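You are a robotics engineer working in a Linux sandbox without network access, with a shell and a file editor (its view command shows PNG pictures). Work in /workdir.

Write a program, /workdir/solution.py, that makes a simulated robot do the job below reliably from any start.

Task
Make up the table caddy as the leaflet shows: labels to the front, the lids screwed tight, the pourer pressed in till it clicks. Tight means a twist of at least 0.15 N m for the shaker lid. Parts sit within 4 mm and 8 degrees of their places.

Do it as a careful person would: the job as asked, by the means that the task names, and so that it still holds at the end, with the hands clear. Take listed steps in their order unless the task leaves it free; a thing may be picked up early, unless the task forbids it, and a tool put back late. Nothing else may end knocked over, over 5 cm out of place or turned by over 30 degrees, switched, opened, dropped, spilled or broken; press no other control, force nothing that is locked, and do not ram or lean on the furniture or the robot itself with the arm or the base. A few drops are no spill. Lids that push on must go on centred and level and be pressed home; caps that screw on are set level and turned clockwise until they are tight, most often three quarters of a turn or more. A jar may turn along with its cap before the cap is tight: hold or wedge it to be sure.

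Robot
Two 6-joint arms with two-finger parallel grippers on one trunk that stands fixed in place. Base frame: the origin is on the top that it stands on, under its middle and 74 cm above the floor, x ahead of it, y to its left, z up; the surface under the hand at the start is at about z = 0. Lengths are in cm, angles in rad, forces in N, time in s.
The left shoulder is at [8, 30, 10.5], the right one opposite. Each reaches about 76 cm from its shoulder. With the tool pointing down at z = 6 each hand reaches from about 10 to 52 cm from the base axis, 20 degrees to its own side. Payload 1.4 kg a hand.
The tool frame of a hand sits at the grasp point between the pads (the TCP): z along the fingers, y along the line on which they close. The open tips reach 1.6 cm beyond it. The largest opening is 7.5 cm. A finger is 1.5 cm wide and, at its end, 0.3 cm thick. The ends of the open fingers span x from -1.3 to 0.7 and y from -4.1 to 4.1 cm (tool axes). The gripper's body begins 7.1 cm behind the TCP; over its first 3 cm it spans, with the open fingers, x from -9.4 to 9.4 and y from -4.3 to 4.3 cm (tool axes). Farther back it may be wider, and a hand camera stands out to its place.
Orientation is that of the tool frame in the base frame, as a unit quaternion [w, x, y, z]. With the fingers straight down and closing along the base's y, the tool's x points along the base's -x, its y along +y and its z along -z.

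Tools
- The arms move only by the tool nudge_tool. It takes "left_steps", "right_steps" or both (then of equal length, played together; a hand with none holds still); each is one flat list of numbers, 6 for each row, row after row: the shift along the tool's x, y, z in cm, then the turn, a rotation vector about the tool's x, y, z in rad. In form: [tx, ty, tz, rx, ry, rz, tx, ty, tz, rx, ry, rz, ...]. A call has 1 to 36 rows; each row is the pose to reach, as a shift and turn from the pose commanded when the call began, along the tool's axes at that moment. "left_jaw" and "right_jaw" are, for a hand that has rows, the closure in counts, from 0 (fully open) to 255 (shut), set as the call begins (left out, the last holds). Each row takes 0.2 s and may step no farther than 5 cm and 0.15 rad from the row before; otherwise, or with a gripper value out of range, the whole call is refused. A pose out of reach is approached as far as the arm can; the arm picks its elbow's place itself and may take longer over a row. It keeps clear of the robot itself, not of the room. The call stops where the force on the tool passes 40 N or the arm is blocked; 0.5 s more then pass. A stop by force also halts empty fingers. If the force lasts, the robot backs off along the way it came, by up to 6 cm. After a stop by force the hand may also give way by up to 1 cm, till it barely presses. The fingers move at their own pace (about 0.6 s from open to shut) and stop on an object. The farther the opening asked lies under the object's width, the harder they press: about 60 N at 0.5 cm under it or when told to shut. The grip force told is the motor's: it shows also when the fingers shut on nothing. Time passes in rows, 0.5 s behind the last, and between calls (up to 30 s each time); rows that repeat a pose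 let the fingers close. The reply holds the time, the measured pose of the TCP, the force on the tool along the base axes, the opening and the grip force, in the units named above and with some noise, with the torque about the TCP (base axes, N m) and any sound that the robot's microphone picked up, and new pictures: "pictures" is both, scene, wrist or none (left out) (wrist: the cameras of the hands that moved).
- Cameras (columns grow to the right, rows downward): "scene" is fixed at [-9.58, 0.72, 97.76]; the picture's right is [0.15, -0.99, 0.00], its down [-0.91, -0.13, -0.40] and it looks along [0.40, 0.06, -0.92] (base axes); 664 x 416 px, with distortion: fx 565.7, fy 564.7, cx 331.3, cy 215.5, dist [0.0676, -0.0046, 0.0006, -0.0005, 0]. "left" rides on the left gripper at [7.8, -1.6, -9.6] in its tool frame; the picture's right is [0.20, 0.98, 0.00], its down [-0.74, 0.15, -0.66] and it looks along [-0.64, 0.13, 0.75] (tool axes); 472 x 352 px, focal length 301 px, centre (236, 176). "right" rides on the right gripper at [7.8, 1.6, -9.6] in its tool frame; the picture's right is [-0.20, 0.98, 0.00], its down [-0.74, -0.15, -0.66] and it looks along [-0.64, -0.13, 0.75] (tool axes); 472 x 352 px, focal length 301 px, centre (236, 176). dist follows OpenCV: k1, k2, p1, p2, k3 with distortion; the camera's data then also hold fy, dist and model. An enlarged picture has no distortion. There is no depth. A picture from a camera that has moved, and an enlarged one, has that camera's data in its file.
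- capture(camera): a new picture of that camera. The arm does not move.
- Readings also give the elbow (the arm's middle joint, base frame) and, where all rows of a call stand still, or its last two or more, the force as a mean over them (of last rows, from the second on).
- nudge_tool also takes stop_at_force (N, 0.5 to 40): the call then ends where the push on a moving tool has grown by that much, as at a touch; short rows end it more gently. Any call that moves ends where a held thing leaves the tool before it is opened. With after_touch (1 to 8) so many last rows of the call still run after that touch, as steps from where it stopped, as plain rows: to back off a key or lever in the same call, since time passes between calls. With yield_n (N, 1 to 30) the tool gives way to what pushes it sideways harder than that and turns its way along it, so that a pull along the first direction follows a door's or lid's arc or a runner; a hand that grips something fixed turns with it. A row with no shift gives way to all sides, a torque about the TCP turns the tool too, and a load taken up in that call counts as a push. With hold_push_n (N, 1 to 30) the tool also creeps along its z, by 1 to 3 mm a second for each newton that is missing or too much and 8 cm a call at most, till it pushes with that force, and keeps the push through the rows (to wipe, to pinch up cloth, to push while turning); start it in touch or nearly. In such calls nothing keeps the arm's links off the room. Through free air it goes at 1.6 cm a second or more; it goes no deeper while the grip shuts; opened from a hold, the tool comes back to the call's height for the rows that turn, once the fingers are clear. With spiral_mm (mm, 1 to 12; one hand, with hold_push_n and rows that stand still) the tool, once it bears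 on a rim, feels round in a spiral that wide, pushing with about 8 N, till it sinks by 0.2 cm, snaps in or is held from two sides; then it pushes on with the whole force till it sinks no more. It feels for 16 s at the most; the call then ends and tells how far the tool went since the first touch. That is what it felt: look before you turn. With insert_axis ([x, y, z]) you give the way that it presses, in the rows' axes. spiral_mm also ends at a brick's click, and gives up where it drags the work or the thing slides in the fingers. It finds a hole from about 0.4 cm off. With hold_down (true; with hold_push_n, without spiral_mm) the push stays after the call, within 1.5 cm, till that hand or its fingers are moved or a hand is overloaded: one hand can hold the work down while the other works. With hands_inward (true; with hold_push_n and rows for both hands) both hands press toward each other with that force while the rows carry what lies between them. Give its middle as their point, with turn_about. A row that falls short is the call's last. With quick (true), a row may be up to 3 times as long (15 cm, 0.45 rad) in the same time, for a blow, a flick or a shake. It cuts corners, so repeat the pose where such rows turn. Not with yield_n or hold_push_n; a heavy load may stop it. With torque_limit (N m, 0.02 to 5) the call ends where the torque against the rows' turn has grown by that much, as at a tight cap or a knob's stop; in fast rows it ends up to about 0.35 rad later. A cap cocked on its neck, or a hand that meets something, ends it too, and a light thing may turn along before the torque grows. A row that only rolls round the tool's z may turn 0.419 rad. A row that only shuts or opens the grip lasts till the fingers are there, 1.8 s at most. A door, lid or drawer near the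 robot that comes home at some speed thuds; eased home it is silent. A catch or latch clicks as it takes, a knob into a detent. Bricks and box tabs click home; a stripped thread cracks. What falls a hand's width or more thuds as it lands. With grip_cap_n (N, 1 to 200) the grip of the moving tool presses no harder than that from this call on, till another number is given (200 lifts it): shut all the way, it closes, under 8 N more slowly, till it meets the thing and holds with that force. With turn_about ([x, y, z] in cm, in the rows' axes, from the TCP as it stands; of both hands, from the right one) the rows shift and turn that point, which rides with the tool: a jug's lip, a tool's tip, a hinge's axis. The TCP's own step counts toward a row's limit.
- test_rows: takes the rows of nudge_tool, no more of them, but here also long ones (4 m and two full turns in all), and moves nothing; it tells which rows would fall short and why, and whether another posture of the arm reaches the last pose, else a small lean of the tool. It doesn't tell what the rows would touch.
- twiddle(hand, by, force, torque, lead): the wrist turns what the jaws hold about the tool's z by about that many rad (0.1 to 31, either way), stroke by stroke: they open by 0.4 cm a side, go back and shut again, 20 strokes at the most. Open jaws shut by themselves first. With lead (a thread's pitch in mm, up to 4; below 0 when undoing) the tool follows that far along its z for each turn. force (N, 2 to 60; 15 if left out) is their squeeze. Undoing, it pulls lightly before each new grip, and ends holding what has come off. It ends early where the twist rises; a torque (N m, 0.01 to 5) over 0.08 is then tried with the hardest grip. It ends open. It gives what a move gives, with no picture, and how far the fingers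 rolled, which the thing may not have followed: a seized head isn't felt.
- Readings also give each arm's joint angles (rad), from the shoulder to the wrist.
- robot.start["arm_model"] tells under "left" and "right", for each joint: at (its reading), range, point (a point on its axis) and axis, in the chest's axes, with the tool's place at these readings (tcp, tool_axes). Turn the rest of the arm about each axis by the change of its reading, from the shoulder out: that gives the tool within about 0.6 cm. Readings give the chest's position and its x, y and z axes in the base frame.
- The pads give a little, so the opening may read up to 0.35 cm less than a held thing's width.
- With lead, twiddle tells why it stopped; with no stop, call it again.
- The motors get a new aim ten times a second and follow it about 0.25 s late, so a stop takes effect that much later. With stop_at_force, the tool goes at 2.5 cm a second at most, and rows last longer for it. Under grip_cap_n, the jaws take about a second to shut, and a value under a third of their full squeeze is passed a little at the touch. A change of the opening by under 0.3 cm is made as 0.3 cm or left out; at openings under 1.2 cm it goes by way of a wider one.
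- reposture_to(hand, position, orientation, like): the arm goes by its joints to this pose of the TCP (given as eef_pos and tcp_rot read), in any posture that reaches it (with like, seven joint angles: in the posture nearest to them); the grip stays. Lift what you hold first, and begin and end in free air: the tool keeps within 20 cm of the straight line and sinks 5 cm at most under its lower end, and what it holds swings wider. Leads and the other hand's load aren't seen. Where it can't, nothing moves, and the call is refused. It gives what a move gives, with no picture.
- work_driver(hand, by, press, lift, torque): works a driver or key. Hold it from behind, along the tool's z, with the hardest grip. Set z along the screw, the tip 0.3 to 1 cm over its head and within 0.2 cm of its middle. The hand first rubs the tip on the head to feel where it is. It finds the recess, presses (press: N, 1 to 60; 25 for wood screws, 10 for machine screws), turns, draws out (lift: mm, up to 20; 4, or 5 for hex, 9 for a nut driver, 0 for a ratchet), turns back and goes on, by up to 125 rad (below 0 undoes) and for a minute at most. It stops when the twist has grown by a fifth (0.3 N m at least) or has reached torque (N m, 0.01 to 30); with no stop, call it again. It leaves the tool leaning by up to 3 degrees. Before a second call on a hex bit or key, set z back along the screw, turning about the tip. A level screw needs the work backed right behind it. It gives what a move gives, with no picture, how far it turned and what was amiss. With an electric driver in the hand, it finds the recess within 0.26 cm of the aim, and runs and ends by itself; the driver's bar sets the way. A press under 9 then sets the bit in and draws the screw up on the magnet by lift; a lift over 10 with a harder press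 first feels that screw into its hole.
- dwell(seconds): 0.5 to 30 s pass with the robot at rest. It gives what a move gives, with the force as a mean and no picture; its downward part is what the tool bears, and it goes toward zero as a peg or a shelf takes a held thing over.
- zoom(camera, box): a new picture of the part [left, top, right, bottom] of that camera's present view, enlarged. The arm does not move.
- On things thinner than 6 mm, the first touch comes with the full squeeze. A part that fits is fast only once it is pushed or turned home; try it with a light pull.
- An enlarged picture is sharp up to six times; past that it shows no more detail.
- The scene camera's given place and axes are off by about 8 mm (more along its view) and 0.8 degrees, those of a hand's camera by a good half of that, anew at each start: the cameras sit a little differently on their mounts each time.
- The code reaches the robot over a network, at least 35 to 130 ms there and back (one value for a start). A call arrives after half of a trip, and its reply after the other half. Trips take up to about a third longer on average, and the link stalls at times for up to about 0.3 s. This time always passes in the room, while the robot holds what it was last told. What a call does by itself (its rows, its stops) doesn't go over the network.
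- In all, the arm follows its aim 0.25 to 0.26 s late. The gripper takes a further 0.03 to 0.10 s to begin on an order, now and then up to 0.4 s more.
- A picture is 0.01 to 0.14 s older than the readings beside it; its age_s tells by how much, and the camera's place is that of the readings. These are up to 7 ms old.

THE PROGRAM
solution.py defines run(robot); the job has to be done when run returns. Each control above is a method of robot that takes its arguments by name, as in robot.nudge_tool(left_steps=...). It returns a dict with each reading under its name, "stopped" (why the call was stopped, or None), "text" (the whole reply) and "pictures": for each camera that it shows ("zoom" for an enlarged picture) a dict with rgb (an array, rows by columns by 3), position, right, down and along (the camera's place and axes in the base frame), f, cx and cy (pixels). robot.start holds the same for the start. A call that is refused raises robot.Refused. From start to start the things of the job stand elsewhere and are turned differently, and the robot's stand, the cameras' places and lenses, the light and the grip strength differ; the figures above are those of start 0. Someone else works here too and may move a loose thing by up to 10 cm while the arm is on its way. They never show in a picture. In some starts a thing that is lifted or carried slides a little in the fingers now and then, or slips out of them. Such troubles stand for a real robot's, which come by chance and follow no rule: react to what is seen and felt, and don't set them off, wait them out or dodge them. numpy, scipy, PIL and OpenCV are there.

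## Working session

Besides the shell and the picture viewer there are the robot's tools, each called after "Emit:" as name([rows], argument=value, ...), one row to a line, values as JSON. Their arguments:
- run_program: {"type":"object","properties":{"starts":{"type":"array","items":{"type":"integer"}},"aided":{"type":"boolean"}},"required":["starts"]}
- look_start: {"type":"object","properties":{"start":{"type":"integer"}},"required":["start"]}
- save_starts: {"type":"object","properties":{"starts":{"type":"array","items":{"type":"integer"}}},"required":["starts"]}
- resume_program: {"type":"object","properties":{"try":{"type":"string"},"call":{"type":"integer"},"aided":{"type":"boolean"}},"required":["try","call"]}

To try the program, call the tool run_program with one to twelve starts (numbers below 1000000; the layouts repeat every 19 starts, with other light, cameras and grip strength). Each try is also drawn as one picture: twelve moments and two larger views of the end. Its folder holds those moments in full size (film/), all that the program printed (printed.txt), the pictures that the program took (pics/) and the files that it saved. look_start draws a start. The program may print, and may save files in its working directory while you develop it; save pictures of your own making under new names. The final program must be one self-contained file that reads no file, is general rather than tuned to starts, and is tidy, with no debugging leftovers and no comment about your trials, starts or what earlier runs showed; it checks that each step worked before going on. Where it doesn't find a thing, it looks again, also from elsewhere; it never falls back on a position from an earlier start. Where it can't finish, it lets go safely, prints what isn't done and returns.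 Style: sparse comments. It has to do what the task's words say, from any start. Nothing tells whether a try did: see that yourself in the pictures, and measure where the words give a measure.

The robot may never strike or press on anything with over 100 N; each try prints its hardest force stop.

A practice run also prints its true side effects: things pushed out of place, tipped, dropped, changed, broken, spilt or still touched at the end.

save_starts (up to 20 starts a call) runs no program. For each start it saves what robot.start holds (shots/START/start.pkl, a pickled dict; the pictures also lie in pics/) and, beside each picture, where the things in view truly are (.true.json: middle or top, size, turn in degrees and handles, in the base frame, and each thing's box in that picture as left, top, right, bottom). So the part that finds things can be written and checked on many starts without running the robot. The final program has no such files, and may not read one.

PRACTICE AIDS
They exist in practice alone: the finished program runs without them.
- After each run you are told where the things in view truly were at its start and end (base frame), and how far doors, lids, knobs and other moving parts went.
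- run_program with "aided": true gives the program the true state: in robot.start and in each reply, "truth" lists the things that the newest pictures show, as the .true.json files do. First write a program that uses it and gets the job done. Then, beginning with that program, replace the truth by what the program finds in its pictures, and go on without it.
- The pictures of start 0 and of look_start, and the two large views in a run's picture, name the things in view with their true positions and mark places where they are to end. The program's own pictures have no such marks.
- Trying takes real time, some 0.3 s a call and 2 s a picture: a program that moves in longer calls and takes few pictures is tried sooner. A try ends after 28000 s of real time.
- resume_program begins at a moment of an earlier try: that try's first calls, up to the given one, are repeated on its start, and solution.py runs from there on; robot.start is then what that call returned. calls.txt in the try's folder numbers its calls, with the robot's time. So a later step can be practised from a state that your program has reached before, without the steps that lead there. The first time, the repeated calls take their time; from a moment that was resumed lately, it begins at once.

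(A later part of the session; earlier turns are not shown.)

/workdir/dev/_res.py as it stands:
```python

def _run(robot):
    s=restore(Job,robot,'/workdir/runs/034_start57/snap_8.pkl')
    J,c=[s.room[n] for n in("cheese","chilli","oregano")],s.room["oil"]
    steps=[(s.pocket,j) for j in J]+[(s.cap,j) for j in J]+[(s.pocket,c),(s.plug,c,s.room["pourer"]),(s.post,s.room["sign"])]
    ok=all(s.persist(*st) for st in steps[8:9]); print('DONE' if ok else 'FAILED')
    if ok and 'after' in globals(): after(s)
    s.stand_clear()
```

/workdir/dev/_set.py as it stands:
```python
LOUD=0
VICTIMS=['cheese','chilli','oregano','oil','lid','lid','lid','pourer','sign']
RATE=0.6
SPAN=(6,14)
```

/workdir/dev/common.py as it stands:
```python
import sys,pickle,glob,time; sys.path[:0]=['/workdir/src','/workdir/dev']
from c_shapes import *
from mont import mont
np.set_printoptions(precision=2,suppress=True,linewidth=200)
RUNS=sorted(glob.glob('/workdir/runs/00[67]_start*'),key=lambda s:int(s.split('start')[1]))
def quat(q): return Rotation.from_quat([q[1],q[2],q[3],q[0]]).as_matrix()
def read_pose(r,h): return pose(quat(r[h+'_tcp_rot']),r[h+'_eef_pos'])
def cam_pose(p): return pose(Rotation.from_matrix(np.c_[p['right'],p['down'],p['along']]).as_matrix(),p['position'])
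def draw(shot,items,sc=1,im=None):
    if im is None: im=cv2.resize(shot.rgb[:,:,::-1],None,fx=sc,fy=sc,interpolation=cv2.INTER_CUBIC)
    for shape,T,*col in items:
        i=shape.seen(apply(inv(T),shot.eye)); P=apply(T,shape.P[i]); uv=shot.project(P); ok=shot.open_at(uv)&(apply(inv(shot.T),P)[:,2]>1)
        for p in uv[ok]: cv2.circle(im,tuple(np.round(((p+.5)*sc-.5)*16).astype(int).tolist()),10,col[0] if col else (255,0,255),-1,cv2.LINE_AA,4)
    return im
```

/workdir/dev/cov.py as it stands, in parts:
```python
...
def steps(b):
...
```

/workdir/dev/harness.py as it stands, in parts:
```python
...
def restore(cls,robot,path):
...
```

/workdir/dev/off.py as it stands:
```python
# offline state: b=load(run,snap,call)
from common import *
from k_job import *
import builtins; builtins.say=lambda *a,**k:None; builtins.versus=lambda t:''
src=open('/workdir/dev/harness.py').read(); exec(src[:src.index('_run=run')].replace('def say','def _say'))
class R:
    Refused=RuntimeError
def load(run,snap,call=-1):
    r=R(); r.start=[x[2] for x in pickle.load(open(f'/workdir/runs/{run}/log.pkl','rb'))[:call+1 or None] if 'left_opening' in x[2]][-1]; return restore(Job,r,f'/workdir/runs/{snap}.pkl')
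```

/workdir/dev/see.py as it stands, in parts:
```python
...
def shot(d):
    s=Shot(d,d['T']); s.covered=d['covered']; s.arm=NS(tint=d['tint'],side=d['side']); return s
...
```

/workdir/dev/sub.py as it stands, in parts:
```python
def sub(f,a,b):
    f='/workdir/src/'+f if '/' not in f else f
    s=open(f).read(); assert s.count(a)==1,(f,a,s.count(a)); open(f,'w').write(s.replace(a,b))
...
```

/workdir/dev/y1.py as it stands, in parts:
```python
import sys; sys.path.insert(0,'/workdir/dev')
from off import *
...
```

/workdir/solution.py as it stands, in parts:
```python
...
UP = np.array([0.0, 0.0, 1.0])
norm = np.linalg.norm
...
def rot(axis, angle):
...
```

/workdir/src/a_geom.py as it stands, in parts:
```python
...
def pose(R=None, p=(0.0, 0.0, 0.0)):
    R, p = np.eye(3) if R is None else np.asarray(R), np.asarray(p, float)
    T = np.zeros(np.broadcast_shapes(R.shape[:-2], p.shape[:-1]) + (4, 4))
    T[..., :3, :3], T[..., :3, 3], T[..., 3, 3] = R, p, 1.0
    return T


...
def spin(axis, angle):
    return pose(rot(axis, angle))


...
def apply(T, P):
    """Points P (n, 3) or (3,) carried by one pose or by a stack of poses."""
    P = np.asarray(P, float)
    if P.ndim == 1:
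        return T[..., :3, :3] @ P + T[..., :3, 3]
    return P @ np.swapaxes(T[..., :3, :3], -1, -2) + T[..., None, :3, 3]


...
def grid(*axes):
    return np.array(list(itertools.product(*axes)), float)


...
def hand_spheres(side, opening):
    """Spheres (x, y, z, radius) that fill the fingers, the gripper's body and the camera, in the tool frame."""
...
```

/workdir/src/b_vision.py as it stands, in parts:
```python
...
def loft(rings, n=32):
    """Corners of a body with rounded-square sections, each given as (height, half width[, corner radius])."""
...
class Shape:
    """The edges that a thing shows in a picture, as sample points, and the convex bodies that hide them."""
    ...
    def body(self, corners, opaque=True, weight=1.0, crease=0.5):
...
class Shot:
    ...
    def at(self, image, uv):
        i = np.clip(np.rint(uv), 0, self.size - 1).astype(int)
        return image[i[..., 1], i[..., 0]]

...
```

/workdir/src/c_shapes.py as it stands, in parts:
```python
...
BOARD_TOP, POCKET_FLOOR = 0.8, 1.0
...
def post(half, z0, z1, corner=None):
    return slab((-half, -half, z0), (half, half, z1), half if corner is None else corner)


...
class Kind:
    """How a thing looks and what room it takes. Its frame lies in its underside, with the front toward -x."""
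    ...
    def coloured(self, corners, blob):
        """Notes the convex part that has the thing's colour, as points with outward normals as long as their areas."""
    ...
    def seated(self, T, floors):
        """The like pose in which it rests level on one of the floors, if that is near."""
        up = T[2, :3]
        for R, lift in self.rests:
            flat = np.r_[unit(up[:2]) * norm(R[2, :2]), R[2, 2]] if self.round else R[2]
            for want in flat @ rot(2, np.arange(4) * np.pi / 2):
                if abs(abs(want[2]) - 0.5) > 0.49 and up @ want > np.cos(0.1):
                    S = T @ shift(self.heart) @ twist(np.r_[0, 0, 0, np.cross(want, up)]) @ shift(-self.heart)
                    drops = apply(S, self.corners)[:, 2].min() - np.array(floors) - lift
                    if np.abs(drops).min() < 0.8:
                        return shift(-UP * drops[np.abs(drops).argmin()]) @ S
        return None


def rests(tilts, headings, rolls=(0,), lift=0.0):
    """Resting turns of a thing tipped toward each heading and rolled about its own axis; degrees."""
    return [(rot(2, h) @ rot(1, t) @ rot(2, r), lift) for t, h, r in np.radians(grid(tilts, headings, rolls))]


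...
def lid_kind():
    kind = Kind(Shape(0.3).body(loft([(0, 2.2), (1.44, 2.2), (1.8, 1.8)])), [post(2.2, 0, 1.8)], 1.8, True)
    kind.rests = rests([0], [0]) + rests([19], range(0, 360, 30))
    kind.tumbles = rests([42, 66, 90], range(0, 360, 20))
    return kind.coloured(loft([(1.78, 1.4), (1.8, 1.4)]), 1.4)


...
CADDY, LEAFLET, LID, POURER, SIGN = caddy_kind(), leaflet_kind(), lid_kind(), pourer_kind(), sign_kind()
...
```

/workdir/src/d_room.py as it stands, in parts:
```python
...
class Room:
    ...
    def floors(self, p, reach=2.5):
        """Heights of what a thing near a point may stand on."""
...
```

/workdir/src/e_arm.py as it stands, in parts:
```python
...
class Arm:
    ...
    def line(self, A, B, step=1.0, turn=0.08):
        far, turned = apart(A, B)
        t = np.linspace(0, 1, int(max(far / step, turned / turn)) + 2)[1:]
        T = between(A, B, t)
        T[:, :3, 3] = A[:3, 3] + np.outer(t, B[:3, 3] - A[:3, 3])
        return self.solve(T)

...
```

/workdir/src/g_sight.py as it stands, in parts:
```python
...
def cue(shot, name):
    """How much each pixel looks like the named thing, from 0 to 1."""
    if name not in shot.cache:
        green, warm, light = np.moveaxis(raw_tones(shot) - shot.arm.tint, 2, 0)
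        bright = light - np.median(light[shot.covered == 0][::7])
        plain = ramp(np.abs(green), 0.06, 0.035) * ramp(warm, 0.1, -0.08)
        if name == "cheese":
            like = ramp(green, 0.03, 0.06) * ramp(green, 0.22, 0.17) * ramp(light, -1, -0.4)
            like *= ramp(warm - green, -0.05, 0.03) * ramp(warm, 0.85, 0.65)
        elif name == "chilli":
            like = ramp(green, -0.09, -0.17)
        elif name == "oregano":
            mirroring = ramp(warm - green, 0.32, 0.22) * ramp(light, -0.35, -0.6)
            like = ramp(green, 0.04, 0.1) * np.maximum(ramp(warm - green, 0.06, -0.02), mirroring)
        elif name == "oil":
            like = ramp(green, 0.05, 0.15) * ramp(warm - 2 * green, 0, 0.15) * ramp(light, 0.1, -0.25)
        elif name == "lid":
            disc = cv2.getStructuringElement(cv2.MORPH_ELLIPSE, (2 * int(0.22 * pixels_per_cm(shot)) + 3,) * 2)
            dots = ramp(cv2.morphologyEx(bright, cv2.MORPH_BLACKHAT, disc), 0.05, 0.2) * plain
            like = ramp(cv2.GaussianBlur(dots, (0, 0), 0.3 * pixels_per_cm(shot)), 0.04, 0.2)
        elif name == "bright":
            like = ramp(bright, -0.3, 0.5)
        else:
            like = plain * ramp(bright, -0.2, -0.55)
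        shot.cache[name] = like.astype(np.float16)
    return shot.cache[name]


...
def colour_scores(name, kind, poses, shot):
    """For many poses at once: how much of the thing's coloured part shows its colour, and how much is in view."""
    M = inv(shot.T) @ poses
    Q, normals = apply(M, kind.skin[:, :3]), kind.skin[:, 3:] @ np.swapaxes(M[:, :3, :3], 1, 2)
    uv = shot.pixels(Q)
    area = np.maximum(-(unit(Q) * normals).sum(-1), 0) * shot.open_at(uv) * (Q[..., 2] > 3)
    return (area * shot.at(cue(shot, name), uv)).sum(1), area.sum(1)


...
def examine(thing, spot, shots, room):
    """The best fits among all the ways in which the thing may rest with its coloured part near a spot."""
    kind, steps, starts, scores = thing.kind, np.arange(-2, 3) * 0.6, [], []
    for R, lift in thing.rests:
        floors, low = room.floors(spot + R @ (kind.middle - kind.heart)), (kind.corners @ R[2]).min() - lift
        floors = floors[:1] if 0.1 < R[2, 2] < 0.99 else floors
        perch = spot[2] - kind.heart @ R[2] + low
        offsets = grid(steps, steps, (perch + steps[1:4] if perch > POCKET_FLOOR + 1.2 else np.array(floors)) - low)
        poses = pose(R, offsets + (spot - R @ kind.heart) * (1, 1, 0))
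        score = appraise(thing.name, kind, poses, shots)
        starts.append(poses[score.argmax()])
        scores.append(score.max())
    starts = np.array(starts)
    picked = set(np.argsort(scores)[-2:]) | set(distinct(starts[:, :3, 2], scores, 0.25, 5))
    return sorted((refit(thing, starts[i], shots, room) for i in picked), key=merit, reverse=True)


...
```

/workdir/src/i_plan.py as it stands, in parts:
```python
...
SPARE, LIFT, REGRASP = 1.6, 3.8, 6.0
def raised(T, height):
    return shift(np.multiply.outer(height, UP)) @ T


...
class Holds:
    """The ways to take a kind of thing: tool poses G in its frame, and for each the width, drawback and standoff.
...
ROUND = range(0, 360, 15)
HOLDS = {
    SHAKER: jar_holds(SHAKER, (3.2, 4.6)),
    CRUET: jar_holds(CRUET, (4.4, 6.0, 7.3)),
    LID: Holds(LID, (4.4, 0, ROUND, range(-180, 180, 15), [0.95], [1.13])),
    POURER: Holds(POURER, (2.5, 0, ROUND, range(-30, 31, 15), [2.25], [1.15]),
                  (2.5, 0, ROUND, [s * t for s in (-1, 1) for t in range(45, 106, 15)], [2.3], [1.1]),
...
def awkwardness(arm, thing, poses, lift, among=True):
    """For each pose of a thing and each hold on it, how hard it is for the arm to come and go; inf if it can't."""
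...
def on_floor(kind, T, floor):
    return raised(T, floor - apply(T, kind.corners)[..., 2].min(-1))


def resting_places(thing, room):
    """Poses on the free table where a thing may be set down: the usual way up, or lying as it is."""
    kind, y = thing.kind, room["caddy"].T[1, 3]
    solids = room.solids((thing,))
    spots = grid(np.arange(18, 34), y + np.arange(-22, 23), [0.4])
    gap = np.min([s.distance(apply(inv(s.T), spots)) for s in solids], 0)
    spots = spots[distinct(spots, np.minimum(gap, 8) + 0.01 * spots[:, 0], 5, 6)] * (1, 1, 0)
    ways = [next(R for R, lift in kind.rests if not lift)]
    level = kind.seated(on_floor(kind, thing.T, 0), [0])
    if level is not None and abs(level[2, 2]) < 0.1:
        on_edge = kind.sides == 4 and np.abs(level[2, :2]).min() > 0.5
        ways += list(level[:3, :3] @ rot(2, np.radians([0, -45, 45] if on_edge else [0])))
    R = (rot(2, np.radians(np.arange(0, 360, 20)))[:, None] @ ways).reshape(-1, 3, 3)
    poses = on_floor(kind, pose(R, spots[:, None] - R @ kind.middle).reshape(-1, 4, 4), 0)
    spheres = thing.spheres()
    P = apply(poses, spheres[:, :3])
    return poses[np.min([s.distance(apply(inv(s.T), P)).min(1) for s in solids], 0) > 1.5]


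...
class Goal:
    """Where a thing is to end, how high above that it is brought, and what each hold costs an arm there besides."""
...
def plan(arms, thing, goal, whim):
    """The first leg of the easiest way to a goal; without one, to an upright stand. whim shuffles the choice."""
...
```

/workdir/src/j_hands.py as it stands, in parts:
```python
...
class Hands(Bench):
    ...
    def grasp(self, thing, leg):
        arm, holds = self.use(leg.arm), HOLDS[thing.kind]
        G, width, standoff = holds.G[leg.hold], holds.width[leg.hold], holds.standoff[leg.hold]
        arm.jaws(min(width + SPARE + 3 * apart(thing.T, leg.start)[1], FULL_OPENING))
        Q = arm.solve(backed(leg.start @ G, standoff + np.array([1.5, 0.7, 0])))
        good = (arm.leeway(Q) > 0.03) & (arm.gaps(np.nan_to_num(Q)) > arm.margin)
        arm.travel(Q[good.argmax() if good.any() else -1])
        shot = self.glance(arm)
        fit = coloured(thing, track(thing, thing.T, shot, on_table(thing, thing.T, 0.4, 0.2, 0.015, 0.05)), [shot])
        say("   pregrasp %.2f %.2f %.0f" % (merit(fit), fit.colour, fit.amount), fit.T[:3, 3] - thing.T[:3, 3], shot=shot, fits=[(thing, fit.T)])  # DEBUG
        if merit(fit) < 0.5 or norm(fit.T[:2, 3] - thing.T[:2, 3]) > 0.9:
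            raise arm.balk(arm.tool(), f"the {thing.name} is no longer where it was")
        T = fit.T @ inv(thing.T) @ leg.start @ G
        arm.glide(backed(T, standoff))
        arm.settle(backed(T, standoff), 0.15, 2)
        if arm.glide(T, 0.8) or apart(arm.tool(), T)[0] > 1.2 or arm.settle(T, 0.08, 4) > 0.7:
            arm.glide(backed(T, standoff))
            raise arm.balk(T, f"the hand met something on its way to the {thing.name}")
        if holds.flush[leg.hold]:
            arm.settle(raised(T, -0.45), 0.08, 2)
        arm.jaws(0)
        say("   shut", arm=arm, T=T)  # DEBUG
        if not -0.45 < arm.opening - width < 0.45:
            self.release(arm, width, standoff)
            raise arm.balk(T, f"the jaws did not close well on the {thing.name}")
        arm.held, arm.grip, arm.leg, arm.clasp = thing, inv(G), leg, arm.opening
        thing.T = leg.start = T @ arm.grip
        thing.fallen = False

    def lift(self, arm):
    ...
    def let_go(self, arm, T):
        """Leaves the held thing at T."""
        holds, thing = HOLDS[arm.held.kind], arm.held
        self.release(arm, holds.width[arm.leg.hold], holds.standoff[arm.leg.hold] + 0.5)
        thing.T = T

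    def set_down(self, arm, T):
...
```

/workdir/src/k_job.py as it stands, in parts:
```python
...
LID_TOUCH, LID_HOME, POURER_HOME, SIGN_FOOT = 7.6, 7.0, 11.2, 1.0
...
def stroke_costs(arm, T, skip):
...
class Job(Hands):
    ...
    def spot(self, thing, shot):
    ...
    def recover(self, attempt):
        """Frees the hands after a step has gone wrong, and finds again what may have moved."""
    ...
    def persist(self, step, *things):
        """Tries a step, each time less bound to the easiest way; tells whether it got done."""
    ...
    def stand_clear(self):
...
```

```bash
cd /workdir && export OMP_NUM_THREADS=1 && cat dev/sub.py dev/y1.py && cat > /tmp/e.py <<'E'
import sys; sys.path.insert(0,'/workdir/dev')
from sub import *
sub('src/c_shapes.py','''    kind = Kind(Shape(0.3).body(loft([(0, 2.2), (1.44, 2.2), (1.8, 1.8)])), [post(2.2, 0, 1.8)], 1.8, True)
    kind.rests = rests([0], [0]) + rests([19], range(0, 360, 30))
    kind.tumbles = rests([42, 66, 90], range(0, 360, 20))
    return kind.coloured(loft([(1.78, 1.4), (1.8, 1.4)]), 1.4)
''','''    shape = Shape(0.3).body(loft([(0, 2.2), (1.44, 2.2), (1.8, 1.8)])).line(loft([(0, 1.92)]), facing=-UP)
    kind = Kind(shape, [post(2.2, 0, 1.8)], 1.8, True).coloured(loft([(1.78, 1.4), (1.8, 1.4)]), 1.4)
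    kind.skin[kind.skin[:, 5] < 0, 2] = 0  # from below, its open mouth shows
    kind.rests = rests([0], [0]) + rests([19], range(0, 360, 30))
    kind.tumbles = rests([180], [0]) + rests([42, 66, 90, 114, 138, 161], range(0, 360, 20))
    return kind
''')
sub('src/c_shapes.py','for R, lift in self.rests:','for R, lift in self.rests + self.tumbles:')
sub('src/g_sight.py','''        elif name == "bright":
''','''        elif name == "hollow":
            like = plain * (1 - cue(shot, "lid"))
        elif name == "bright":
''')
sub('src/g_sight.py','''    return (area * shot.at(cue(shot, name), uv)).sum(1), area.sum(1)
''','''    like = shot.at(cue(shot, name), uv)
    if kind is LID:
        like = np.where(kind.skin[:, 5] < 0, shot.at(cue(shot, "hollow"), uv), like)
    return (area * like).sum(1), area.sum(1)
''')
sub('src/g_sight.py','''        perch = spot[2] - kind.heart @ R[2] + low
        offsets = grid(steps, steps, (perch + steps[1:4] if perch > POCKET_FLOOR + 1.2 else np.array(floors)) - low)
''','''        perch = spot[2] - kind.heart @ R[2] + low
        offsets = grid(steps, steps, np.r_[floors, perch + steps[1:4] if perch > POCKET_FLOOR + 1.2 else []] - low)
''')
sub('src/g_sight.py','floors = floors[:1] if 0.1 < R[2, 2] < 0.99 else floors','floors = floors[:1] if 0.1 < abs(R[2, 2]) < 0.99 else floors')
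sub('src/j_hands.py','''        thing.T = leg.start = T @ arm.grip
        thing.fallen = False
''','''        thing.T = leg.start = T @ arm.grip
''')
sub('src/j_hands.py','''holds.standoff[arm.leg.hold] + 0.5)
        thing.T = T
''','''holds.standoff[arm.leg.hold] + 0.5)
        thing.T, thing.fallen = T, thing.fallen and T[2, 2] < 0.9
''')
sub('src/i_plan.py','''    R = (rot(2, np.radians(np.arange(0, 360, 20)))''','''    if kind is LID and thing.T[2, 2] < -0.1:
        ways.append(rot(1, np.pi / 2))  # a lid is turned over by way of its side
    R = (rot(2, np.radians(np.arange(0, 360, 20)))''')
E
python /tmp/e.py; cat > dev/z2.py <<'E'
from off import *
b=load('037_start65','037_start65/snap_trouble329',328)
lids=[t for t in b.room.things if t.kind is LID]
for l in lids: print(l.T[:3,3],l.T[2,2])
lid=min(lids,key=lambda l:norm(l.T[:2,3]-(27,-5.7)))
jar=b.room['chilli']; start=raised(jar.T,LID_TOUCH)
goal=Goal(start,1.4,lambda arm:stroke_costs(arm,start,(jar,lid)))
H=HOLDS[LID]; print(len(H.G),np.unique(H.tilt))
for p in [(28,1),(22,0),(24,-20),(30,30)]:
  lid.T=on_floor(LID,pose(rot(1,np.pi),(*p,0)),b.room.floors(np.r_[p,0])[-1])
  try:
    for _ in range(5):
        t=time.time(); leg=plan(b.arms,lid,goal,0); T=leg.start@H.G[leg.hold]; E=leg.end@H.G[leg.hold]
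        print(p,leg.arm.side,H.tilt[leg.hold],'lean %.0f %.0f'%(57.3*np.arccos(-T[2,2]),57.3*np.arccos(-E[2,2])),leg.end[:3,3],leg.end[2,2],'%.1f'%leg.cost,'%.1fs'%(time.time()-t))
        if leg.final: break
        lid.T=leg.end
  except Trouble as e: print(p,e)
E
python dev/z2.py
```

```text
def sub(f,a,b):
    f='/workdir/src/'+f if '/' not in f else f
    s=open(f).read(); assert s.count(a)==1,(f,a,s.count(a)); open(f,'w').write(s.replace(a,b))
def cut(f,a,b,new):
    f='/workdir/src/'+f if '/' not in f else f
    s=open(f).read(); assert s.count(a)==1,(f,a,s.count(a)); i=s.index(a); j=s.index(b,i+1) if b else len(s); open(f,'w').write(s[:i]+new+s[j:])
import sys; sys.path.insert(0,'/workdir/dev')
from off import *
b=load('032_start52','032_start52/snap_trouble238',237)
th=b.room['chilli']; H=HOLDS[SHAKER]
for arm in b.arms:
    out=[]
    for g in range(len(H.G)):
        T=th.T@H.G[g]
        if T[2,2]>.2: continue
        st=np.array([T,backed(T,H.standoff[g]),raised(T,LIFT)]); Q=arm.solve(st)
        lw=arm.leeway(Q); gp=arm.gaps(np.nan_to_num(Q),min(H.width[g]+1.6,7.5),(th,),alone=True)
        out.append((min(lw.min()*5,gp.min()),g,H.width[g],H.tilt[g],T[:3,2],lw,gp,Q[0]))
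    for o in sorted(out,key=lambda o:-o[0])[:9]: print(arm.side,*o[1:])
[36.17 19.6   7.95] 0.9999815370193748
[30.67 40.23  0.79] 0.9999999975812836
[27.63 -3.14  5.82] 0.9579739376521733
576 [-180. -165. -150. -135. -120. -105.  -90.  -75.  -60.  -45.  -30.  -15.    0.   15.   30.   45.   60.   75.   90.  105.  120.  135.  150.  165.]
(28, 1) no arm can bring the lid to its place
(22, 0) no arm can bring the lid to its place
(24, -20) no arm can bring the lid to its place
(30, 30) no arm can bring the lid to its place
```

```bash
cd /workdir && export OMP_NUM_THREADS=1 && cat > dev/z3.py <<'E'
from off import *
import i_plan
b=load('037_start65','037_start65/snap_trouble329',328)
lid=[t for t in b.room.things if t.kind is LID][2]
lid.T=on_floor(LID,pose(rot(1,np.pi),(22,0,0)),0)
places=resting_places(lid,b.room); print(len(places),np.unique(places[:,2,2].round(2)))
for hs,ds in (([0.95],[1.13]),([0.95],[1.3]),([0.7],[1.13]),([0.7],[1.3]),([.7],[1.45])):
    H=HOLDS[LID]=Holds(LID,(4.4,0,ROUND,range(-180,180,5),hs,ds))
    print(hs,ds)
    for nm,P in (('inv',lid.T[None]),('rim',places[np.abs(places[:,2,2])<.1][::3]),('up',places[places[:,2,2]>.9][::18])):
        c=awkwardness(b.arms[0],lid,P,LIFT).min(0)
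        print('  ',nm,np.unique(H.tilt[np.isfinite(c)]).astype(int))
E
python dev/z3.py
```

```text
216 [0. 1.]
[0.95] [1.13]
   inv [-180 -175 -170 -165 -160 -155  150  155  160  165  170  175]
   rim [-140 -135 -130 -125 -120 -115 -110 -105 -100  -95  -90  -85  -80  -75  -70  -65  -60  -55  -50   40   45   50   55   60   65   70   75   80   85   90   95  100  105  110  115  120  125  130]
   up [-45 -40 -35 -30 -25 -20 -15 -10  -5   0   5  10  15  20  25  30  35]
[0.95] [1.3]
   inv [-180 -175 -170 -165 -160 -155  135  140  145  150  155  160  165  170  175]
   rim [-145 -140 -135 -130 -125 -120 -115 -110 -105 -100  -95  -90  -85  -80  -75  -70  -65  -60  -55  -50   35   40   45   50   55   60   65   70   75   80   85   90   95  100  105  110  115  120  125
  130]
   up [-45 -40 -35 -30 -25 -20 -15 -10  -5   0   5  10  15  20  25  30  35]
[0.7] [1.13]
   inv [-180 -175 -170 -165 -160 -155  135  140  145  150  155  160  165  170  175]
   rim [-140 -135 -130 -125 -120 -115 -110 -105 -100  -95  -90  -85  -80  -75  -70  -65  -60  -55  -50   40   45   50   55   60   65   70   75   80   85   90   95  100  105  110  115  120  125  130]
   up [-10  -5   0   5  10]
[0.7] [1.3]
   inv [-180 -175 -170 -165 -160 -155  135  140  145  150  155  160  165  170  175]
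   rim [-145 -140 -135 -130 -125 -120 -115 -110 -105 -100  -95  -90  -85  -80  -75  -70  -65  -60  -55  -50   35   40   45   50   55   60   65   70   75   80   85   90   95  100  105  110  115  120  125
  130]
   up [-30 -25 -20 -15 -10  -5   0   5  10  15  20  25]
[0.7] [1.45]
   inv [-180 -175 -170 -165 -160 -155  135  140  145  150  155  160  165  170  175]
   rim [-145 -140 -135 -130 -125 -120 -115 -110 -105 -100  -95  -90  -85  -80  -75  -70  -65  -60  -55  -50   35   40   45   50   55   60   65   70   75   80   85   90   95  100  105  110  115  120  125
  130]
   up [-45 -40 -35 -30 -25 -20 -15 -10  -5   0   5  10  15  20  25  30  35]
```

```bash
cd /workdir && export OMP_NUM_THREADS=1 && cat > /tmp/e.py <<'E'
import sys; sys.path.insert(0,'/workdir/dev')
from sub import *
sub('i_plan.py','''    LID: Holds(LID, (4.4, 0, ROUND, range(-180, 180, 15), [0.95], [1.13])),
''','''    LID: Holds(LID, (4.4, 0, ROUND, range(-180, 180, 15), [0.95], [1.13]), (4.4, 1, ROUND, [135], [0.7], [1.3])),
''')
sub('i_plan.py','''    if kind is LID and thing.T[2, 2] < -0.1:
        ways.append(rot(1, np.pi / 2))  # a lid is turned over by way of its side
''','''    if kind is LID and thing.T[2, 2] < 0.7:
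        # A lid is turned over by way of its side, and left to tip the last bit.
        ways += list(rot(1, np.radians([15, 90])))
''')
E
python /tmp/e.py; python dev/z2.py
cat > dev/res.py <<'E'
# res.py RUN SNAP[:FIRSTSTEP] NSTEPS 'python settings' : builds a solution that resumes after step SNAP (0 = wake), or at a trouble snap
import sys,pickle,subprocess
run,n=sys.argv[1],int(sys.argv[3]); name,*k=sys.argv[2].split(':'); tr=bool(k); k=int((k or [name])[0]); path=f'/workdir/runs/{run}/snap_{"wake" if name=="0" else name}.pkl'
open('/workdir/dev/_set.py','w').write('LOUD=1\nVICTIMS=[]\n'+'\n'.join(sys.argv[4:])+'\n')
open('/workdir/dev/_res.py','w').write(f'''
def _run(robot):
    s=restore(Job,robot,{path!r})
    J,c=[s.room[n] for n in("cheese","chilli","oregano")],s.room["oil"]
    steps=[(s.pocket,j) for j in J]+[(s.cap,j) for j in J]+[(s.pocket,c),(s.plug,c,s.room["pourer"]),(s.post,s.room["sign"])]
    if 'before' in globals(): before(s)
    if {tr}: s.recover(1)
    ok=all(s.persist(*st) for st in steps[{k}:{k+n}]); print('DONE' if ok else 'FAILED')
    if ok and 'after' in globals(): after(s)
    s.stand_clear()
''')
subprocess.run('python dev/build.py dev/_set.py dev/harness.py dev/drop.py dev/_res.py',shell=True,cwd='/workdir')
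print('try',run,'call',pickle.load(open(path,'rb'))['n'])
E
python dev/res.py 037_start65 trouble329:4 1 LOUD=3
```

```text
[36.17 19.6   7.95] 0.9999815370193748
[30.67 40.23  0.79] 0.9999999975812836
[27.63 -3.14  5.82] 0.9579739376521733
600 [-180. -165. -150. -135. -120. -105.  -90.  -75.  -60.  -45.  -30.  -15.    0.   15.   30.   45.   60.   75.   90.  105.  120.  135.  150.  165.]
(28, 1) no arm can bring the lid to its place
(22, 0) no arm can bring the lid to its place
(24, -20) no arm can bring the lid to its place
(30, 30) no arm can bring the lid to its place
try 037_start65 call 328
```

```bash
cd /workdir && export OMP_NUM_THREADS=1 && cat > dev/z3.py <<'E'
from off import *
import i_plan
b=load('037_start65','037_start65/snap_trouble329',328)
lid=[t for t in b.room.things if t.kind is LID][2]
lid.T=on_floor(LID,pose(rot(1,np.pi),(22,0,0)),0)
places=resting_places(lid,b.room); print(len(places),np.unique(places[:,2,2].round(2)))
for h,d in ((0.7,1.3),(.7,1.45),(.7,1.6),(.5,1.3),(.5,1.45),(.6,1.4)):
    H=HOLDS[LID]=Holds(LID,(4.4,0,ROUND,range(120,150,5),[h],[d]))
    print(h,d)
    for nm,P in (('inv',lid.T[None]),('rim',places[np.abs(places[:,2,2])<.1])):
        c=np.minimum(*[awkwardness(a,lid,P,LIFT).min(0) for a in b.arms])
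        print('  ',nm,[(int(t),round(c[H.tilt==t].min(),1)) for t in np.unique(H.tilt)])
    T=lid.T@H.G[H.tilt==135][0]; sp=hand_spheres(1,6); z=apply(T,sp[:,:3])[:,2]-sp[:,3]; print('   low',z.min(),sp[z.argmin()])
    T=on_floor(LID,spin(1,np.pi/2),0)@H.G[H.tilt==135]; T=T[T[:,2,2].argmin()]; z=apply(T,sp[:,:3])[:,2]-sp[:,3]; print('   low',z.min(),sp[z.argmin()],T[2,2])
E
python dev/z3.py
```

```text
324 [0.   0.97 1.  ]
0.7 1.3
   inv [(120, np.float64(inf)), (125, np.float64(inf)), (130, np.float64(inf)), (135, np.float64(3.4)), (140, np.float64(3.3)), (145, np.float64(3.2))]
   rim [(120, np.float64(1.8)), (125, np.float64(1.8)), (130, np.float64(2.2)), (135, np.float64(inf)), (140, np.float64(inf)), (145, np.float64(inf))]
   low 0.4196699141100896 [ 0.6  -3.15  1.45  0.15]
   low -0.1468665377147329 [-8.95 -4.35 -6.3   1.35] -0.7071067811865476
0.7 1.45
   inv [(120, np.float64(inf)), (125, np.float64(inf)), (130, np.float64(inf)), (135, np.float64(3.1)), (140, np.float64(3.0)), (145, np.float64(2.9))]
   rim [(120, np.float64(1.9)), (125, np.float64(1.9)), (130, np.float64(2.1)), (135, np.float64(inf)), (140, np.float64(inf)), (145, np.float64(inf))]
   low 0.525735931288072 [ 0.6  -3.15  1.45  0.15]
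   low -0.040800520536750984 [-8.95 -4.35 -6.3   1.35] -0.7071067811865476
0.7 1.6
   inv [(120, np.float64(inf)), (125, np.float64(inf)), (130, np.float64(4.6)), (135, np.float64(2.9)), (140, np.float64(2.8)), (145, np.float64(2.6))]
   rim [(120, np.float64(2.0)), (125, np.float64(2.0)), (130, np.float64(2.1)), (135, np.float64(inf)), (140, np.float64(inf)), (145, np.float64(inf))]
   low 0.6318019484660539 [ 0.6  -3.15  1.45  0.15]
   low 0.06526549664123182 [-8.95 -4.35 -6.3   1.35] -0.7071067811865476
0.5 1.3
   inv [(120, np.float64(inf)), (125, np.float64(inf)), (130, np.float64(4.4)), (135, np.float64(2.7)), (140, np.float64(2.7)), (145, np.float64(2.6))]
   rim [(120, np.float64(1.8)), (125, np.float64(1.8)), (130, np.float64(2.2)), (135, np.float64(inf)), (140, np.float64(inf)), (145, np.float64(inf))]
   low 0.6196699141100898 [ 0.6  -3.15  1.45  0.15]
   low -0.1468665377147329 [-8.95 -4.35 -6.3   1.35] -0.7071067811865476
0.5 1.45
   inv [(120, np.float64(inf)), (125, np.float64(inf)), (130, np.float64(4.1)), (135, np.float64(2.6)), (140, np.float64(2.5)), (145, np.float64(2.4))]
   rim [(120, np.float64(1.9)), (125, np.float64(1.9)), (130, np.float64(2.1)), (135, np.float64(inf)), (140, np.float64(inf)), (145, np.float64(inf))]
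   low 0.7257359312880717 [ 0.6  -3.15  1.45  0.15]
   low -0.040800520536750984 [-8.95 -4.35 -6.3   1.35] -0.7071067811865476
0.6 1.4
   inv [(120, np.float64(inf)), (125, np.float64(inf)), (130, np.float64(4.7)), (135, np.float64(2.9)), (140, np.float64(2.8)), (145, np.float64(2.7))]
   rim [(120, np.float64(1.8)), (125, np.float64(1.8)), (130, np.float64(2.1)), (135, np.float64(inf)), (140, np.float64(inf)), (145, np.float64(inf))]
   low 0.5903805922287443 [ 0.6  -3.15  1.45  0.15]
   low -0.07615585959607829 [-8.95 -4.35 -6.3   1.35] -0.7071067811865476
```

```bash
cd /workdir && export OMP_NUM_THREADS=1 && python - <<'E'
import sys; sys.path.insert(0,'/workdir/dev')
from sub import *
sub('i_plan.py','[135], [0.7], [1.3])','[135], [1.2], [1.9])')
E
python dev/z2.py; python dev/res.py 037_start65 trouble329:4 1 LOUD=3
```

```text
[36.17 19.6   7.95] 0.9999815370193748
[30.67 40.23  0.79] 0.9999999975812836
[27.63 -3.14  5.82] 0.9579739376521733
600 [-180. -165. -150. -135. -120. -105.  -90.  -75.  -60.  -45.  -30.  -15.    0.   15.   30.   45.   60.   75.   90.  105.  120.  135.  150.  165.]
(28, 1) no arm can bring the lid to its place
(22, 0) no arm can bring the lid to its place
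(24, -20) no arm can bring the lid to its place
(30, 30) no arm can bring the lid to its place
try 037_start65 call 328
```

```bash
cd /workdir && export OMP_NUM_THREADS=1 && cat > dev/z3.py <<'E'
from off import *
import i_plan
b=load('037_start65','037_start65/snap_trouble329',328)
lid=[t for t in b.room.things if t.kind is LID][2]
lid.T=on_floor(LID,pose(rot(1,np.pi),(22,0,0)),0)
places=resting_places(lid,b.room); print(len(places),np.unique(places[:,2,2].round(2)))
H=HOLDS[LID]
for nm,P in (('inv',lid.T[None]),('rim',places[np.abs(places[:,2,2])<.1]),('15',places[np.abs(places[:,2,2]-.97)<.02]),('up',places[places[:,2,2]>.99])):
    c=np.minimum(*[awkwardness(a,lid,P,LIFT).min(0) for a in b.arms])
    print('  ',nm,[(int(t),float(round(c[H.tilt==t].min(),1))) for t in np.unique(H.tilt) if np.isfinite(c[H.tilt==t]).any()])
print(b.arms[0].held,b.arms[1].held)
E
python dev/z3.py
```

```text
324 [0.   0.97 1.  ]
   inv [(-180, 3.4), (-165, 4.1), (135, 5.0), (150, 4.6), (165, 4.0)]
   rim [(-135, 1.7), (-120, 1.7), (-105, 1.7), (-90, 1.7), (-75, 1.7), (-60, 1.7), (45, 1.7), (60, 1.7), (75, 1.7), (90, 1.7), (105, 1.7), (120, 1.7), (135, 5.3)]
   15 [(-60, 2.5), (-45, 2.3), (-30, 1.7), (-15, 1.2), (0, 1.1), (15, 1.2), (30, 1.8), (45, 2.4)]
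   up [(-45, 4.4), (-30, 3.8), (-15, 2.9), (0, 2.1), (15, 3.0), (30, 3.9)]
Thing(name='lid', kind=Kind(shape=<b_vision.Shape object at 0x7f1c9af31810>, solids=[Solid(T=array([[1. , 0. , 0. , 0. ],
       [0. , 1. , 0. , 0. ],
       [0. , 0. , 1. , 0.9],
       [0. , 0. , 0. , 1. ]]), half=array([2.2, 2.2, 0.9]), corner=2.2)], height=1.8, round=True, sides=2, weight=0.0, rests=[(array([[1., 0., 0.],
       [0., 1., 0.],
       [0., 0., 1.]]), 0.0), (array([[ 0.95,  0.  ,  0.33],
       [ 0.  ,  1.  ,  0.  ],
       [-0.33,  0.  ,  0.95]]), 0.0), (array([[ 0.82, -0.5 ,  0.28],
       [ 0.47,  0.87,  0.16],
       [-0.33,  0.  ,  0.95]]), 0.0), (array([[ 0.47, -0.87,  0.16],
       [ 0.82,  0.5 ,  0.28],
       [-0.33,  0.  ,  0.95]]), 0.0), (array([[ 0.  , -1.  ,  0.  ],
       [ 0.95,  0.  ,  0.33],
       [-0.33,  0.  ,  0.95]]), 0.0), (array([[-0.47, -0.87, -0.16],
       [ 0.82, -0.5 ,  0.28],
       [-0.33,  0.  ,  0.95]]), 0.0), (array([[-0.82, -0.5 , -0.28],
       [ 0.47, -0.87,  0.16],
       [-0.33,  0.  ,  0.95]]), 0.0), (array([[-0.95, -0.  , -0.33],
       [ 0.  , -1.  ,  0.  ],
       [-0.33,  0.  ,  0.95]]), 0.0), (array([[-0.82,  0.5 , -0.28],
       [-0.47, -0.87, -0.16],
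       [-0.33,  0.  ,  0.95]]), 0.0), (array([[-0.47,  0.87, -0.16],
       [-0.82, -0.5 , -0.28],
       [-0.33,  0.  ,  0.95]]), 0.0), (array([[-0.  ,  1.  , -0.  ],
       [-0.95, -0.  , -0.33],
       [-0.33,  0.  ,  0.95]]), 0.0), (array([[ 0.47,  0.87,  0.16],
       [-0.82,  0.5 , -0.28],
       [-0.33,  0.  ,  0.95]]), 0.0), (array([[ 0.82,  0.5 ,  0.28],
       [-0.47,  0.87, -0.16],
       [-0.33,  0.  ,  0.95]]), 0.0)], tumbles=[(array([[-1.,  0.,  0.],
       [ 0.,  1.,  0.],
       [-0.,  0., -1.]]), 0.0), (array([[ 0.74,  0.  ,  0.67],
       [ 0.  ,  1.  ,  0.  ],
       [-0.67,  0.  ,  0.74]]), 0.0), (array([[ 0.7 , -0.34,  0.63],
       [ 0.25,  0.94,  0.23],
       [-0.67,  0.  ,  0.74]]), 0.0), (array([[ 0.57, -0.64,  0.51],
       [ 0.48,  0.77,  0.43],
       [-0.67,  0.  ,  0.74]]), 0.0), (array([[ 0.37, -0.87,  0.33],
       [ 0.64,  0.5 ,  0.58],
       [-0.67,  0.  ,  0.74]]), 0.0), (array([[ 0.13, -0.98,  0.12],
       [ 0.73,  0.17,  0.66],
       [-0.67,  0.  ,  0.74]]), 0.0), (array([[-0.13, -0.98, -0.12],
       [ 0.73, -0.17,  0.66],
       [-0.67,  0.  ,  0.74]]), 0.0), (array([[-0.37, -0.87, -0.33],
       [ 0.64, -0.5 ,  0.58],
       [-0.67,  0.  ,  0.74]]), 0.0), (array([[-0.57, -0.64, -0.51],
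       [ 0.48, -0.77,  0.43],
       [-0.67,  0.  ,  0.74]]), 0.0), (array([[-0.7 , -0.34, -0.63],
       [ 0.25, -0.94,  0.23],
       [-0.67,  0.  ,  0.74]]), 0.0), (array([[-0.74, -0.  , -0.67],
       [ 0.  , -1.  ,  0.  ],
       [-0.67,  0.  ,  0.74]]), 0.0), (array([[-0.7 ,  0.34, -0.63],
       [-0.25, -0.94, -0.23],
       [-0.67,  0.  ,  0.74]]), 0.0), (array([[-0.57,  0.64, -0.51],
       [-0.48, -0.77, -0.43],
       [-0.67,  0.  ,  0.74]]), 0.0), (array([[-0.37,  0.87, -0.33],
       [-0.64, -0.5 , -0.58],
       [-0.67,  0.  ,  0.74]]), 0.0), (array([[-0.13,  0.98, -0.12],
       [-0.73, -0.17, -0.66],
       [-0.67,  0.  ,  0.74]]), 0.0), (array([[ 0.13,  0.98,  0.12],
       [-0.73,  0.17, -0.66],
       [-0.67,  0.  ,  0.74]]), 0.0), (array([[ 0.37,  0.87,  0.33],
       [-0.64,  0.5 , -0.58],
       [-0.67,  0.  ,  0.74]]), 0.0), (array([[ 0.57,  0.64,  0.51],
       [-0.48,  0.77, -0.43],
       [-0.67,  0.  ,  0.74]]), 0.0), (array([[ 0.7 ,  0.34,  0.63],
       [-0.25,  0.94, -0.23],
       [-0.67,  0.  ,  0.74]]), 0.0), (array([[ 0.41,  0.  ,  0.91],
       [ 0.  ,  1.  ,  0.  ],
       [-0.91,  0.  ,  0.41]]), 0.0), (array([[ 0.38, -0.34,  0.86],
       [ 0.14,  0.94,  0.31],
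       [-0.91,  0.  ,  0.41]]), 0.0), (array([[ 0.31, -0.64,  0.7 ],
       [ 0.26,  0.77,  0.59],
       [-0.91,  0.  ,  0.41]]), 0.0), (array([[ 0.2 , -0.87,  0.46],
       [ 0.35,  0.5 ,  0.79],
       [-0.91,  0.  ,  0.41]]), 0.0), (array([[ 0.07, -0.98,  0.16],
       [ 0.4 ,  0.17,  0.9 ],
       [-0.91,  0.  ,  0.41]]), 0.0), (array([[-0.07, -0.98, -0.16],
       [ 0.4 , -0.17,  0.9 ],
       [-0.91,  0.  ,  0.41]]), 0.0), (array([[-0.2 , -0.87, -0.46],
       [ 0.35, -0.5 ,  0.79],
       [-0.91,  0.  ,  0.41]]), 0.0), (array([[-0.31, -0.64, -0.7 ],
       [ 0.26, -0.77,  0.59],
       [-0.91,  0.  ,  0.41]]), 0.0), (array([[-0.38, -0.34, -0.86],
       [ 0.14, -0.94,  0.31],
       [-0.91,  0.  ,  0.41]]), 0.0), (array([[-0.41, -0.  , -0.91],
       [ 0.  , -1.  ,  0.  ],
       [-0.91,  0.  ,  0.41]]), 0.0), (array([[-0.38,  0.34, -0.86],
       [-0.14, -0.94, -0.31],
       [-0.91,  0.  ,  0.41]]), 0.0), (array([[-0.31,  0.64, -0.7 ],
       [-0.26, -0.77, -0.59],
       [-0.91,  0.  ,  0.41]]), 0.0), (array([[-0.2 ,  0.87, -0.46],
       [-0.35, -0.5 , -0.79],
       [-0.91,  0.  ,  0.41]]), 0.0), (array([[-0.07,  0.98, -0.16],
       [-0.4 , -0.17, -0.9 ],
       [-0.91,  0.  ,  0.41]]), 0.0), (array([[ 0.07,  0.98,  0.16],
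       [-0.4 ,  0.17, -0.9 ],
       [-0.91,  0.  ,  0.41]]), 0.0), (array([[ 0.2 ,  0.87,  0.46],
       [-0.35,  0.5 , -0.79],
       [-0.91,  0.  ,  0.41]]), 0.0), (array([[ 0.31,  0.64,  0.7 ],
       [-0.26,  0.77, -0.59],
       [-0.91,  0.  ,  0.41]]), 0.0), (array([[ 0.38,  0.34,  0.86],
       [-0.14,  0.94, -0.31],
       [-0.91,  0.  ,  0.41]]), 0.0), (array([[ 0.,  0.,  1.],
       [ 0.,  1.,  0.],
       [-1.,  0.,  0.]]), 0.0), (array([[ 0.  , -0.34,  0.94],
       [ 0.  ,  0.94,  0.34],
       [-1.  ,  0.  ,  0.  ]]), 0.0), (array([[ 0.  , -0.64,  0.77],
       [ 0.  ,  0.77,  0.64],
       [-1.  ,  0.  ,  0.  ]]), 0.0), (array([[ 0.  , -0.87,  0.5 ],
       [ 0.  ,  0.5 ,  0.87],
       [-1.  ,  0.  ,  0.  ]]), 0.0), (array([[ 0.  , -0.98,  0.17],
       [ 0.  ,  0.17,  0.98],
       [-1.  ,  0.  ,  0.  ]]), 0.0), (array([[-0.  , -0.98, -0.17],
       [ 0.  , -0.17,  0.98],
       [-1.  ,  0.  ,  0.  ]]), 0.0), (array([[-0.  , -0.87, -0.5 ],
       [ 0.  , -0.5 ,  0.87],
       [-1.  ,  0.  ,  0.  ]]), 0.0), (array([[-0.  , -0.64, -0.77],
       [ 0.  , -0.77,  0.64],
       [-1.  ,  0.  ,  0.  ]]), 0.0), (array([[-0.  , -0.34, -0.94],
       [ 0.  , -0.94,  0.34],
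       [-1.  ,  0.  ,  0.  ]]), 0.0), (array([[-0., -0., -1.],
       [ 0., -1.,  0.],
       [-1.,  0.,  0.]]), 0.0), (array([[-0.  ,  0.34, -0.94],
       [-0.  , -0.94, -0.34],
       [-1.  ,  0.  ,  0.  ]]), 0.0), (array([[-0.  ,  0.64, -0.77],
       [-0.  , -0.77, -0.64],
       [-1.  ,  0.  ,  0.  ]]), 0.0), (array([[-0.  ,  0.87, -0.5 ],
       [-0.  , -0.5 , -0.87],
       [-1.  ,  0.  ,  0.  ]]), 0.0), (array([[-0.  ,  0.98, -0.17],
       [-0.  , -0.17, -0.98],
       [-1.  ,  0.  ,  0.  ]]), 0.0), (array([[ 0.  ,  0.98,  0.17],
       [-0.  ,  0.17, -0.98],
       [-1.  ,  0.  ,  0.  ]]), 0.0), (array([[ 0.  ,  0.87,  0.5 ],
       [-0.  ,  0.5 , -0.87],
       [-1.  ,  0.  ,  0.  ]]), 0.0), (array([[ 0.  ,  0.64,  0.77],
       [-0.  ,  0.77, -0.64],
       [-1.  ,  0.  ,  0.  ]]), 0.0), (array([[ 0.  ,  0.34,  0.94],
       [-0.  ,  0.94, -0.34],
       [-1.  ,  0.  ,  0.  ]]), 0.0), (array([[-0.41,  0.  ,  0.91],
       [ 0.  ,  1.  ,  0.  ],
       [-0.91,  0.  , -0.41]]), 0.0), (array([[-0.38, -0.34,  0.86],
       [-0.14,  0.94,  0.31],
       [-0.91,  0.  , -0.41]]), 0.0), (array([[-0.31, -0.64,  0.7 ],
       [-0.26,  0.77,  0.59],
       [-0.91,  0.  , -0.41]]), 0.0), (array([[-0.2 , -0.87,  0.46],
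       [-0.35,  0.5 ,  0.79],
       [-0.91,  0.  , -0.41]]), 0.0), (array([[-0.07, -0.98,  0.16],
       [-0.4 ,  0.17,  0.9 ],
       [-0.91,  0.  , -0.41]]), 0.0), (array([[ 0.07, -0.98, -0.16],
       [-0.4 , -0.17,  0.9 ],
       [-0.91,  0.  , -0.41]]), 0.0), (array([[ 0.2 , -0.87, -0.46],
       [-0.35, -0.5 ,  0.79],
       [-0.91,  0.  , -0.41]]), 0.0), (array([[ 0.31, -0.64, -0.7 ],
       [-0.26, -0.77,  0.59],
       [-0.91,  0.  , -0.41]]), 0.0), (array([[ 0.38, -0.34, -0.86],
       [-0.14, -0.94,  0.31],
       [-0.91,  0.  , -0.41]]), 0.0), (array([[ 0.41, -0.  , -0.91],
       [-0.  , -1.  ,  0.  ],
       [-0.91,  0.  , -0.41]]), 0.0), (array([[ 0.38,  0.34, -0.86],
       [ 0.14, -0.94, -0.31],
       [-0.91,  0.  , -0.41]]), 0.0), (array([[ 0.31,  0.64, -0.7 ],
       [ 0.26, -0.77, -0.59],
       [-0.91,  0.  , -0.41]]), 0.0), (array([[ 0.2 ,  0.87, -0.46],
       [ 0.35, -0.5 , -0.79],
       [-0.91,  0.  , -0.41]]), 0.0), (array([[ 0.07,  0.98, -0.16],
       [ 0.4 , -0.17, -0.9 ],
       [-0.91,  0.  , -0.41]]), 0.0), (array([[-0.07,  0.98,  0.16],
       [ 0.4 ,  0.17, -0.9 ],
       [-0.91,  0.  , -0.41]]), 0.0), (array([[-0.2 ,  0.87,  0.46],
       [ 0.35,  0.5 , -0.79],
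       [-0.91,  0.  , -0.41]]), 0.0), (array([[-0.31,  0.64,  0.7 ],
       [ 0.26,  0.77, -0.59],
       [-0.91,  0.  , -0.41]]), 0.0), (array([[-0.38,  0.34,  0.86],
       [ 0.14,  0.94, -0.31],
       [-0.91,  0.  , -0.41]]), 0.0), (array([[-0.74,  0.  ,  0.67],
       [ 0.  ,  1.  ,  0.  ],
       [-0.67,  0.  , -0.74]]), 0.0), (array([[-0.7 , -0.34,  0.63],
       [-0.25,  0.94,  0.23],
       [-0.67,  0.  , -0.74]]), 0.0), (array([[-0.57, -0.64,  0.51],
       [-0.48,  0.77,  0.43],
       [-0.67,  0.  , -0.74]]), 0.0), (array([[-0.37, -0.87,  0.33],
       [-0.64,  0.5 ,  0.58],
       [-0.67,  0.  , -0.74]]), 0.0), (array([[-0.13, -0.98,  0.12],
       [-0.73,  0.17,  0.66],
       [-0.67,  0.  , -0.74]]), 0.0), (array([[ 0.13, -0.98, -0.12],
       [-0.73, -0.17,  0.66],
       [-0.67,  0.  , -0.74]]), 0.0), (array([[ 0.37, -0.87, -0.33],
       [-0.64, -0.5 ,  0.58],
       [-0.67,  0.  , -0.74]]), 0.0), (array([[ 0.57, -0.64, -0.51],
       [-0.48, -0.77,  0.43],
       [-0.67,  0.  , -0.74]]), 0.0), (array([[ 0.7 , -0.34, -0.63],
       [-0.25, -0.94,  0.23],
       [-0.67,  0.  , -0.74]]), 0.0), (array([[ 0.74, -0.  , -0.67],
       [-0.  , -1.  ,  0.  ],
       [-0.67,  0.  , -0.74]]), 0.0), (array([[ 0.7 ,  0.34, -0.63],
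       [ 0.25, -0.94, -0.23],
       [-0.67,  0.  , -0.74]]), 0.0), (array([[ 0.57,  0.64, -0.51],
       [ 0.48, -0.77, -0.43],
       [-0.67,  0.  , -0.74]]), 0.0), (array([[ 0.37,  0.87, -0.33],
       [ 0.64, -0.5 , -0.58],
       [-0.67,  0.  , -0.74]]), 0.0), (array([[ 0.13,  0.98, -0.12],
       [ 0.73, -0.17, -0.66],
       [-0.67,  0.  , -0.74]]), 0.0), (array([[-0.13,  0.98,  0.12],
       [ 0.73,  0.17, -0.66],
       [-0.67,  0.  , -0.74]]), 0.0), (array([[-0.37,  0.87,  0.33],
       [ 0.64,  0.5 , -0.58],
       [-0.67,  0.  , -0.74]]), 0.0), (array([[-0.57,  0.64,  0.51],
       [ 0.48,  0.77, -0.43],
       [-0.67,  0.  , -0.74]]), 0.0), (array([[-0.7 ,  0.34,  0.63],
       [ 0.25,  0.94, -0.23],
       [-0.67,  0.  , -0.74]]), 0.0), (array([[-0.95,  0.  ,  0.33],
       [ 0.  ,  1.  ,  0.  ],
       [-0.33,  0.  , -0.95]]), 0.0), (array([[-0.89, -0.34,  0.31],
       [-0.32,  0.94,  0.11],
       [-0.33,  0.  , -0.95]]), 0.0), (array([[-0.72, -0.64,  0.25],
       [-0.61,  0.77,  0.21],
       [-0.33,  0.  , -0.95]]), 0.0), (array([[-0.47, -0.87,  0.16],
       [-0.82,  0.5 ,  0.28],
       [-0.33,  0.  , -0.95]]), 0.0), (array([[-0.16, -0.98,  0.06],
       [-0.93,  0.17,  0.32],
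       [-0.33,  0.  , -0.95]]), 0.0), (array([[ 0.16, -0.98, -0.06],
       [-0.93, -0.17,  0.32],
       [-0.33,  0.  , -0.95]]), 0.0), (array([[ 0.47, -0.87, -0.16],
       [-0.82, -0.5 ,  0.28],
       [-0.33,  0.  , -0.95]]), 0.0), (array([[ 0.72, -0.64, -0.25],
       [-0.61, -0.77,  0.21],
       [-0.33,  0.  , -0.95]]), 0.0), (array([[ 0.89, -0.34, -0.31],
       [-0.32, -0.94,  0.11],
       [-0.33,  0.  , -0.95]]), 0.0), (array([[ 0.95, -0.  , -0.33],
       [-0.  , -1.  ,  0.  ],
       [-0.33,  0.  , -0.95]]), 0.0), (array([[ 0.89,  0.34, -0.31],
       [ 0.32, -0.94, -0.11],
       [-0.33,  0.  , -0.95]]), 0.0), (array([[ 0.72,  0.64, -0.25],
       [ 0.61, -0.77, -0.21],
       [-0.33,  0.  , -0.95]]), 0.0), (array([[ 0.47,  0.87, -0.16],
       [ 0.82, -0.5 , -0.28],
       [-0.33,  0.  , -0.95]]), 0.0), (array([[ 0.16,  0.98, -0.06],
       [ 0.93, -0.17, -0.32],
       [-0.33,  0.  , -0.95]]), 0.0), (array([[-0.16,  0.98,  0.06],
       [ 0.93,  0.17, -0.32],
       [-0.33,  0.  , -0.95]]), 0.0), (array([[-0.47,  0.87,  0.16],
       [ 0.82,  0.5 , -0.28],
       [-0.33,  0.  , -0.95]]), 0.0), (array([[-0.72,  0.64,  0.25],
       [ 0.61,  0.77, -0.21],
       [-0.33,  0.  , -0.95]]), 0.0), (array([[-0.89,  0.34,  0.31],
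       [ 0.32,  0.94, -0.11],
       [-0.33,  0.  , -0.95]]), 0.0)]), T=array([[-1. ,  0. ,  0. , 22. ],
       [ 0. ,  1. ,  0. ,  0. ],
       [-0. ,  0. , -1. ,  1.8],
       [ 0. ,  0. ,  0. ,  1. ]]), faced=False, fallen=False) None
```

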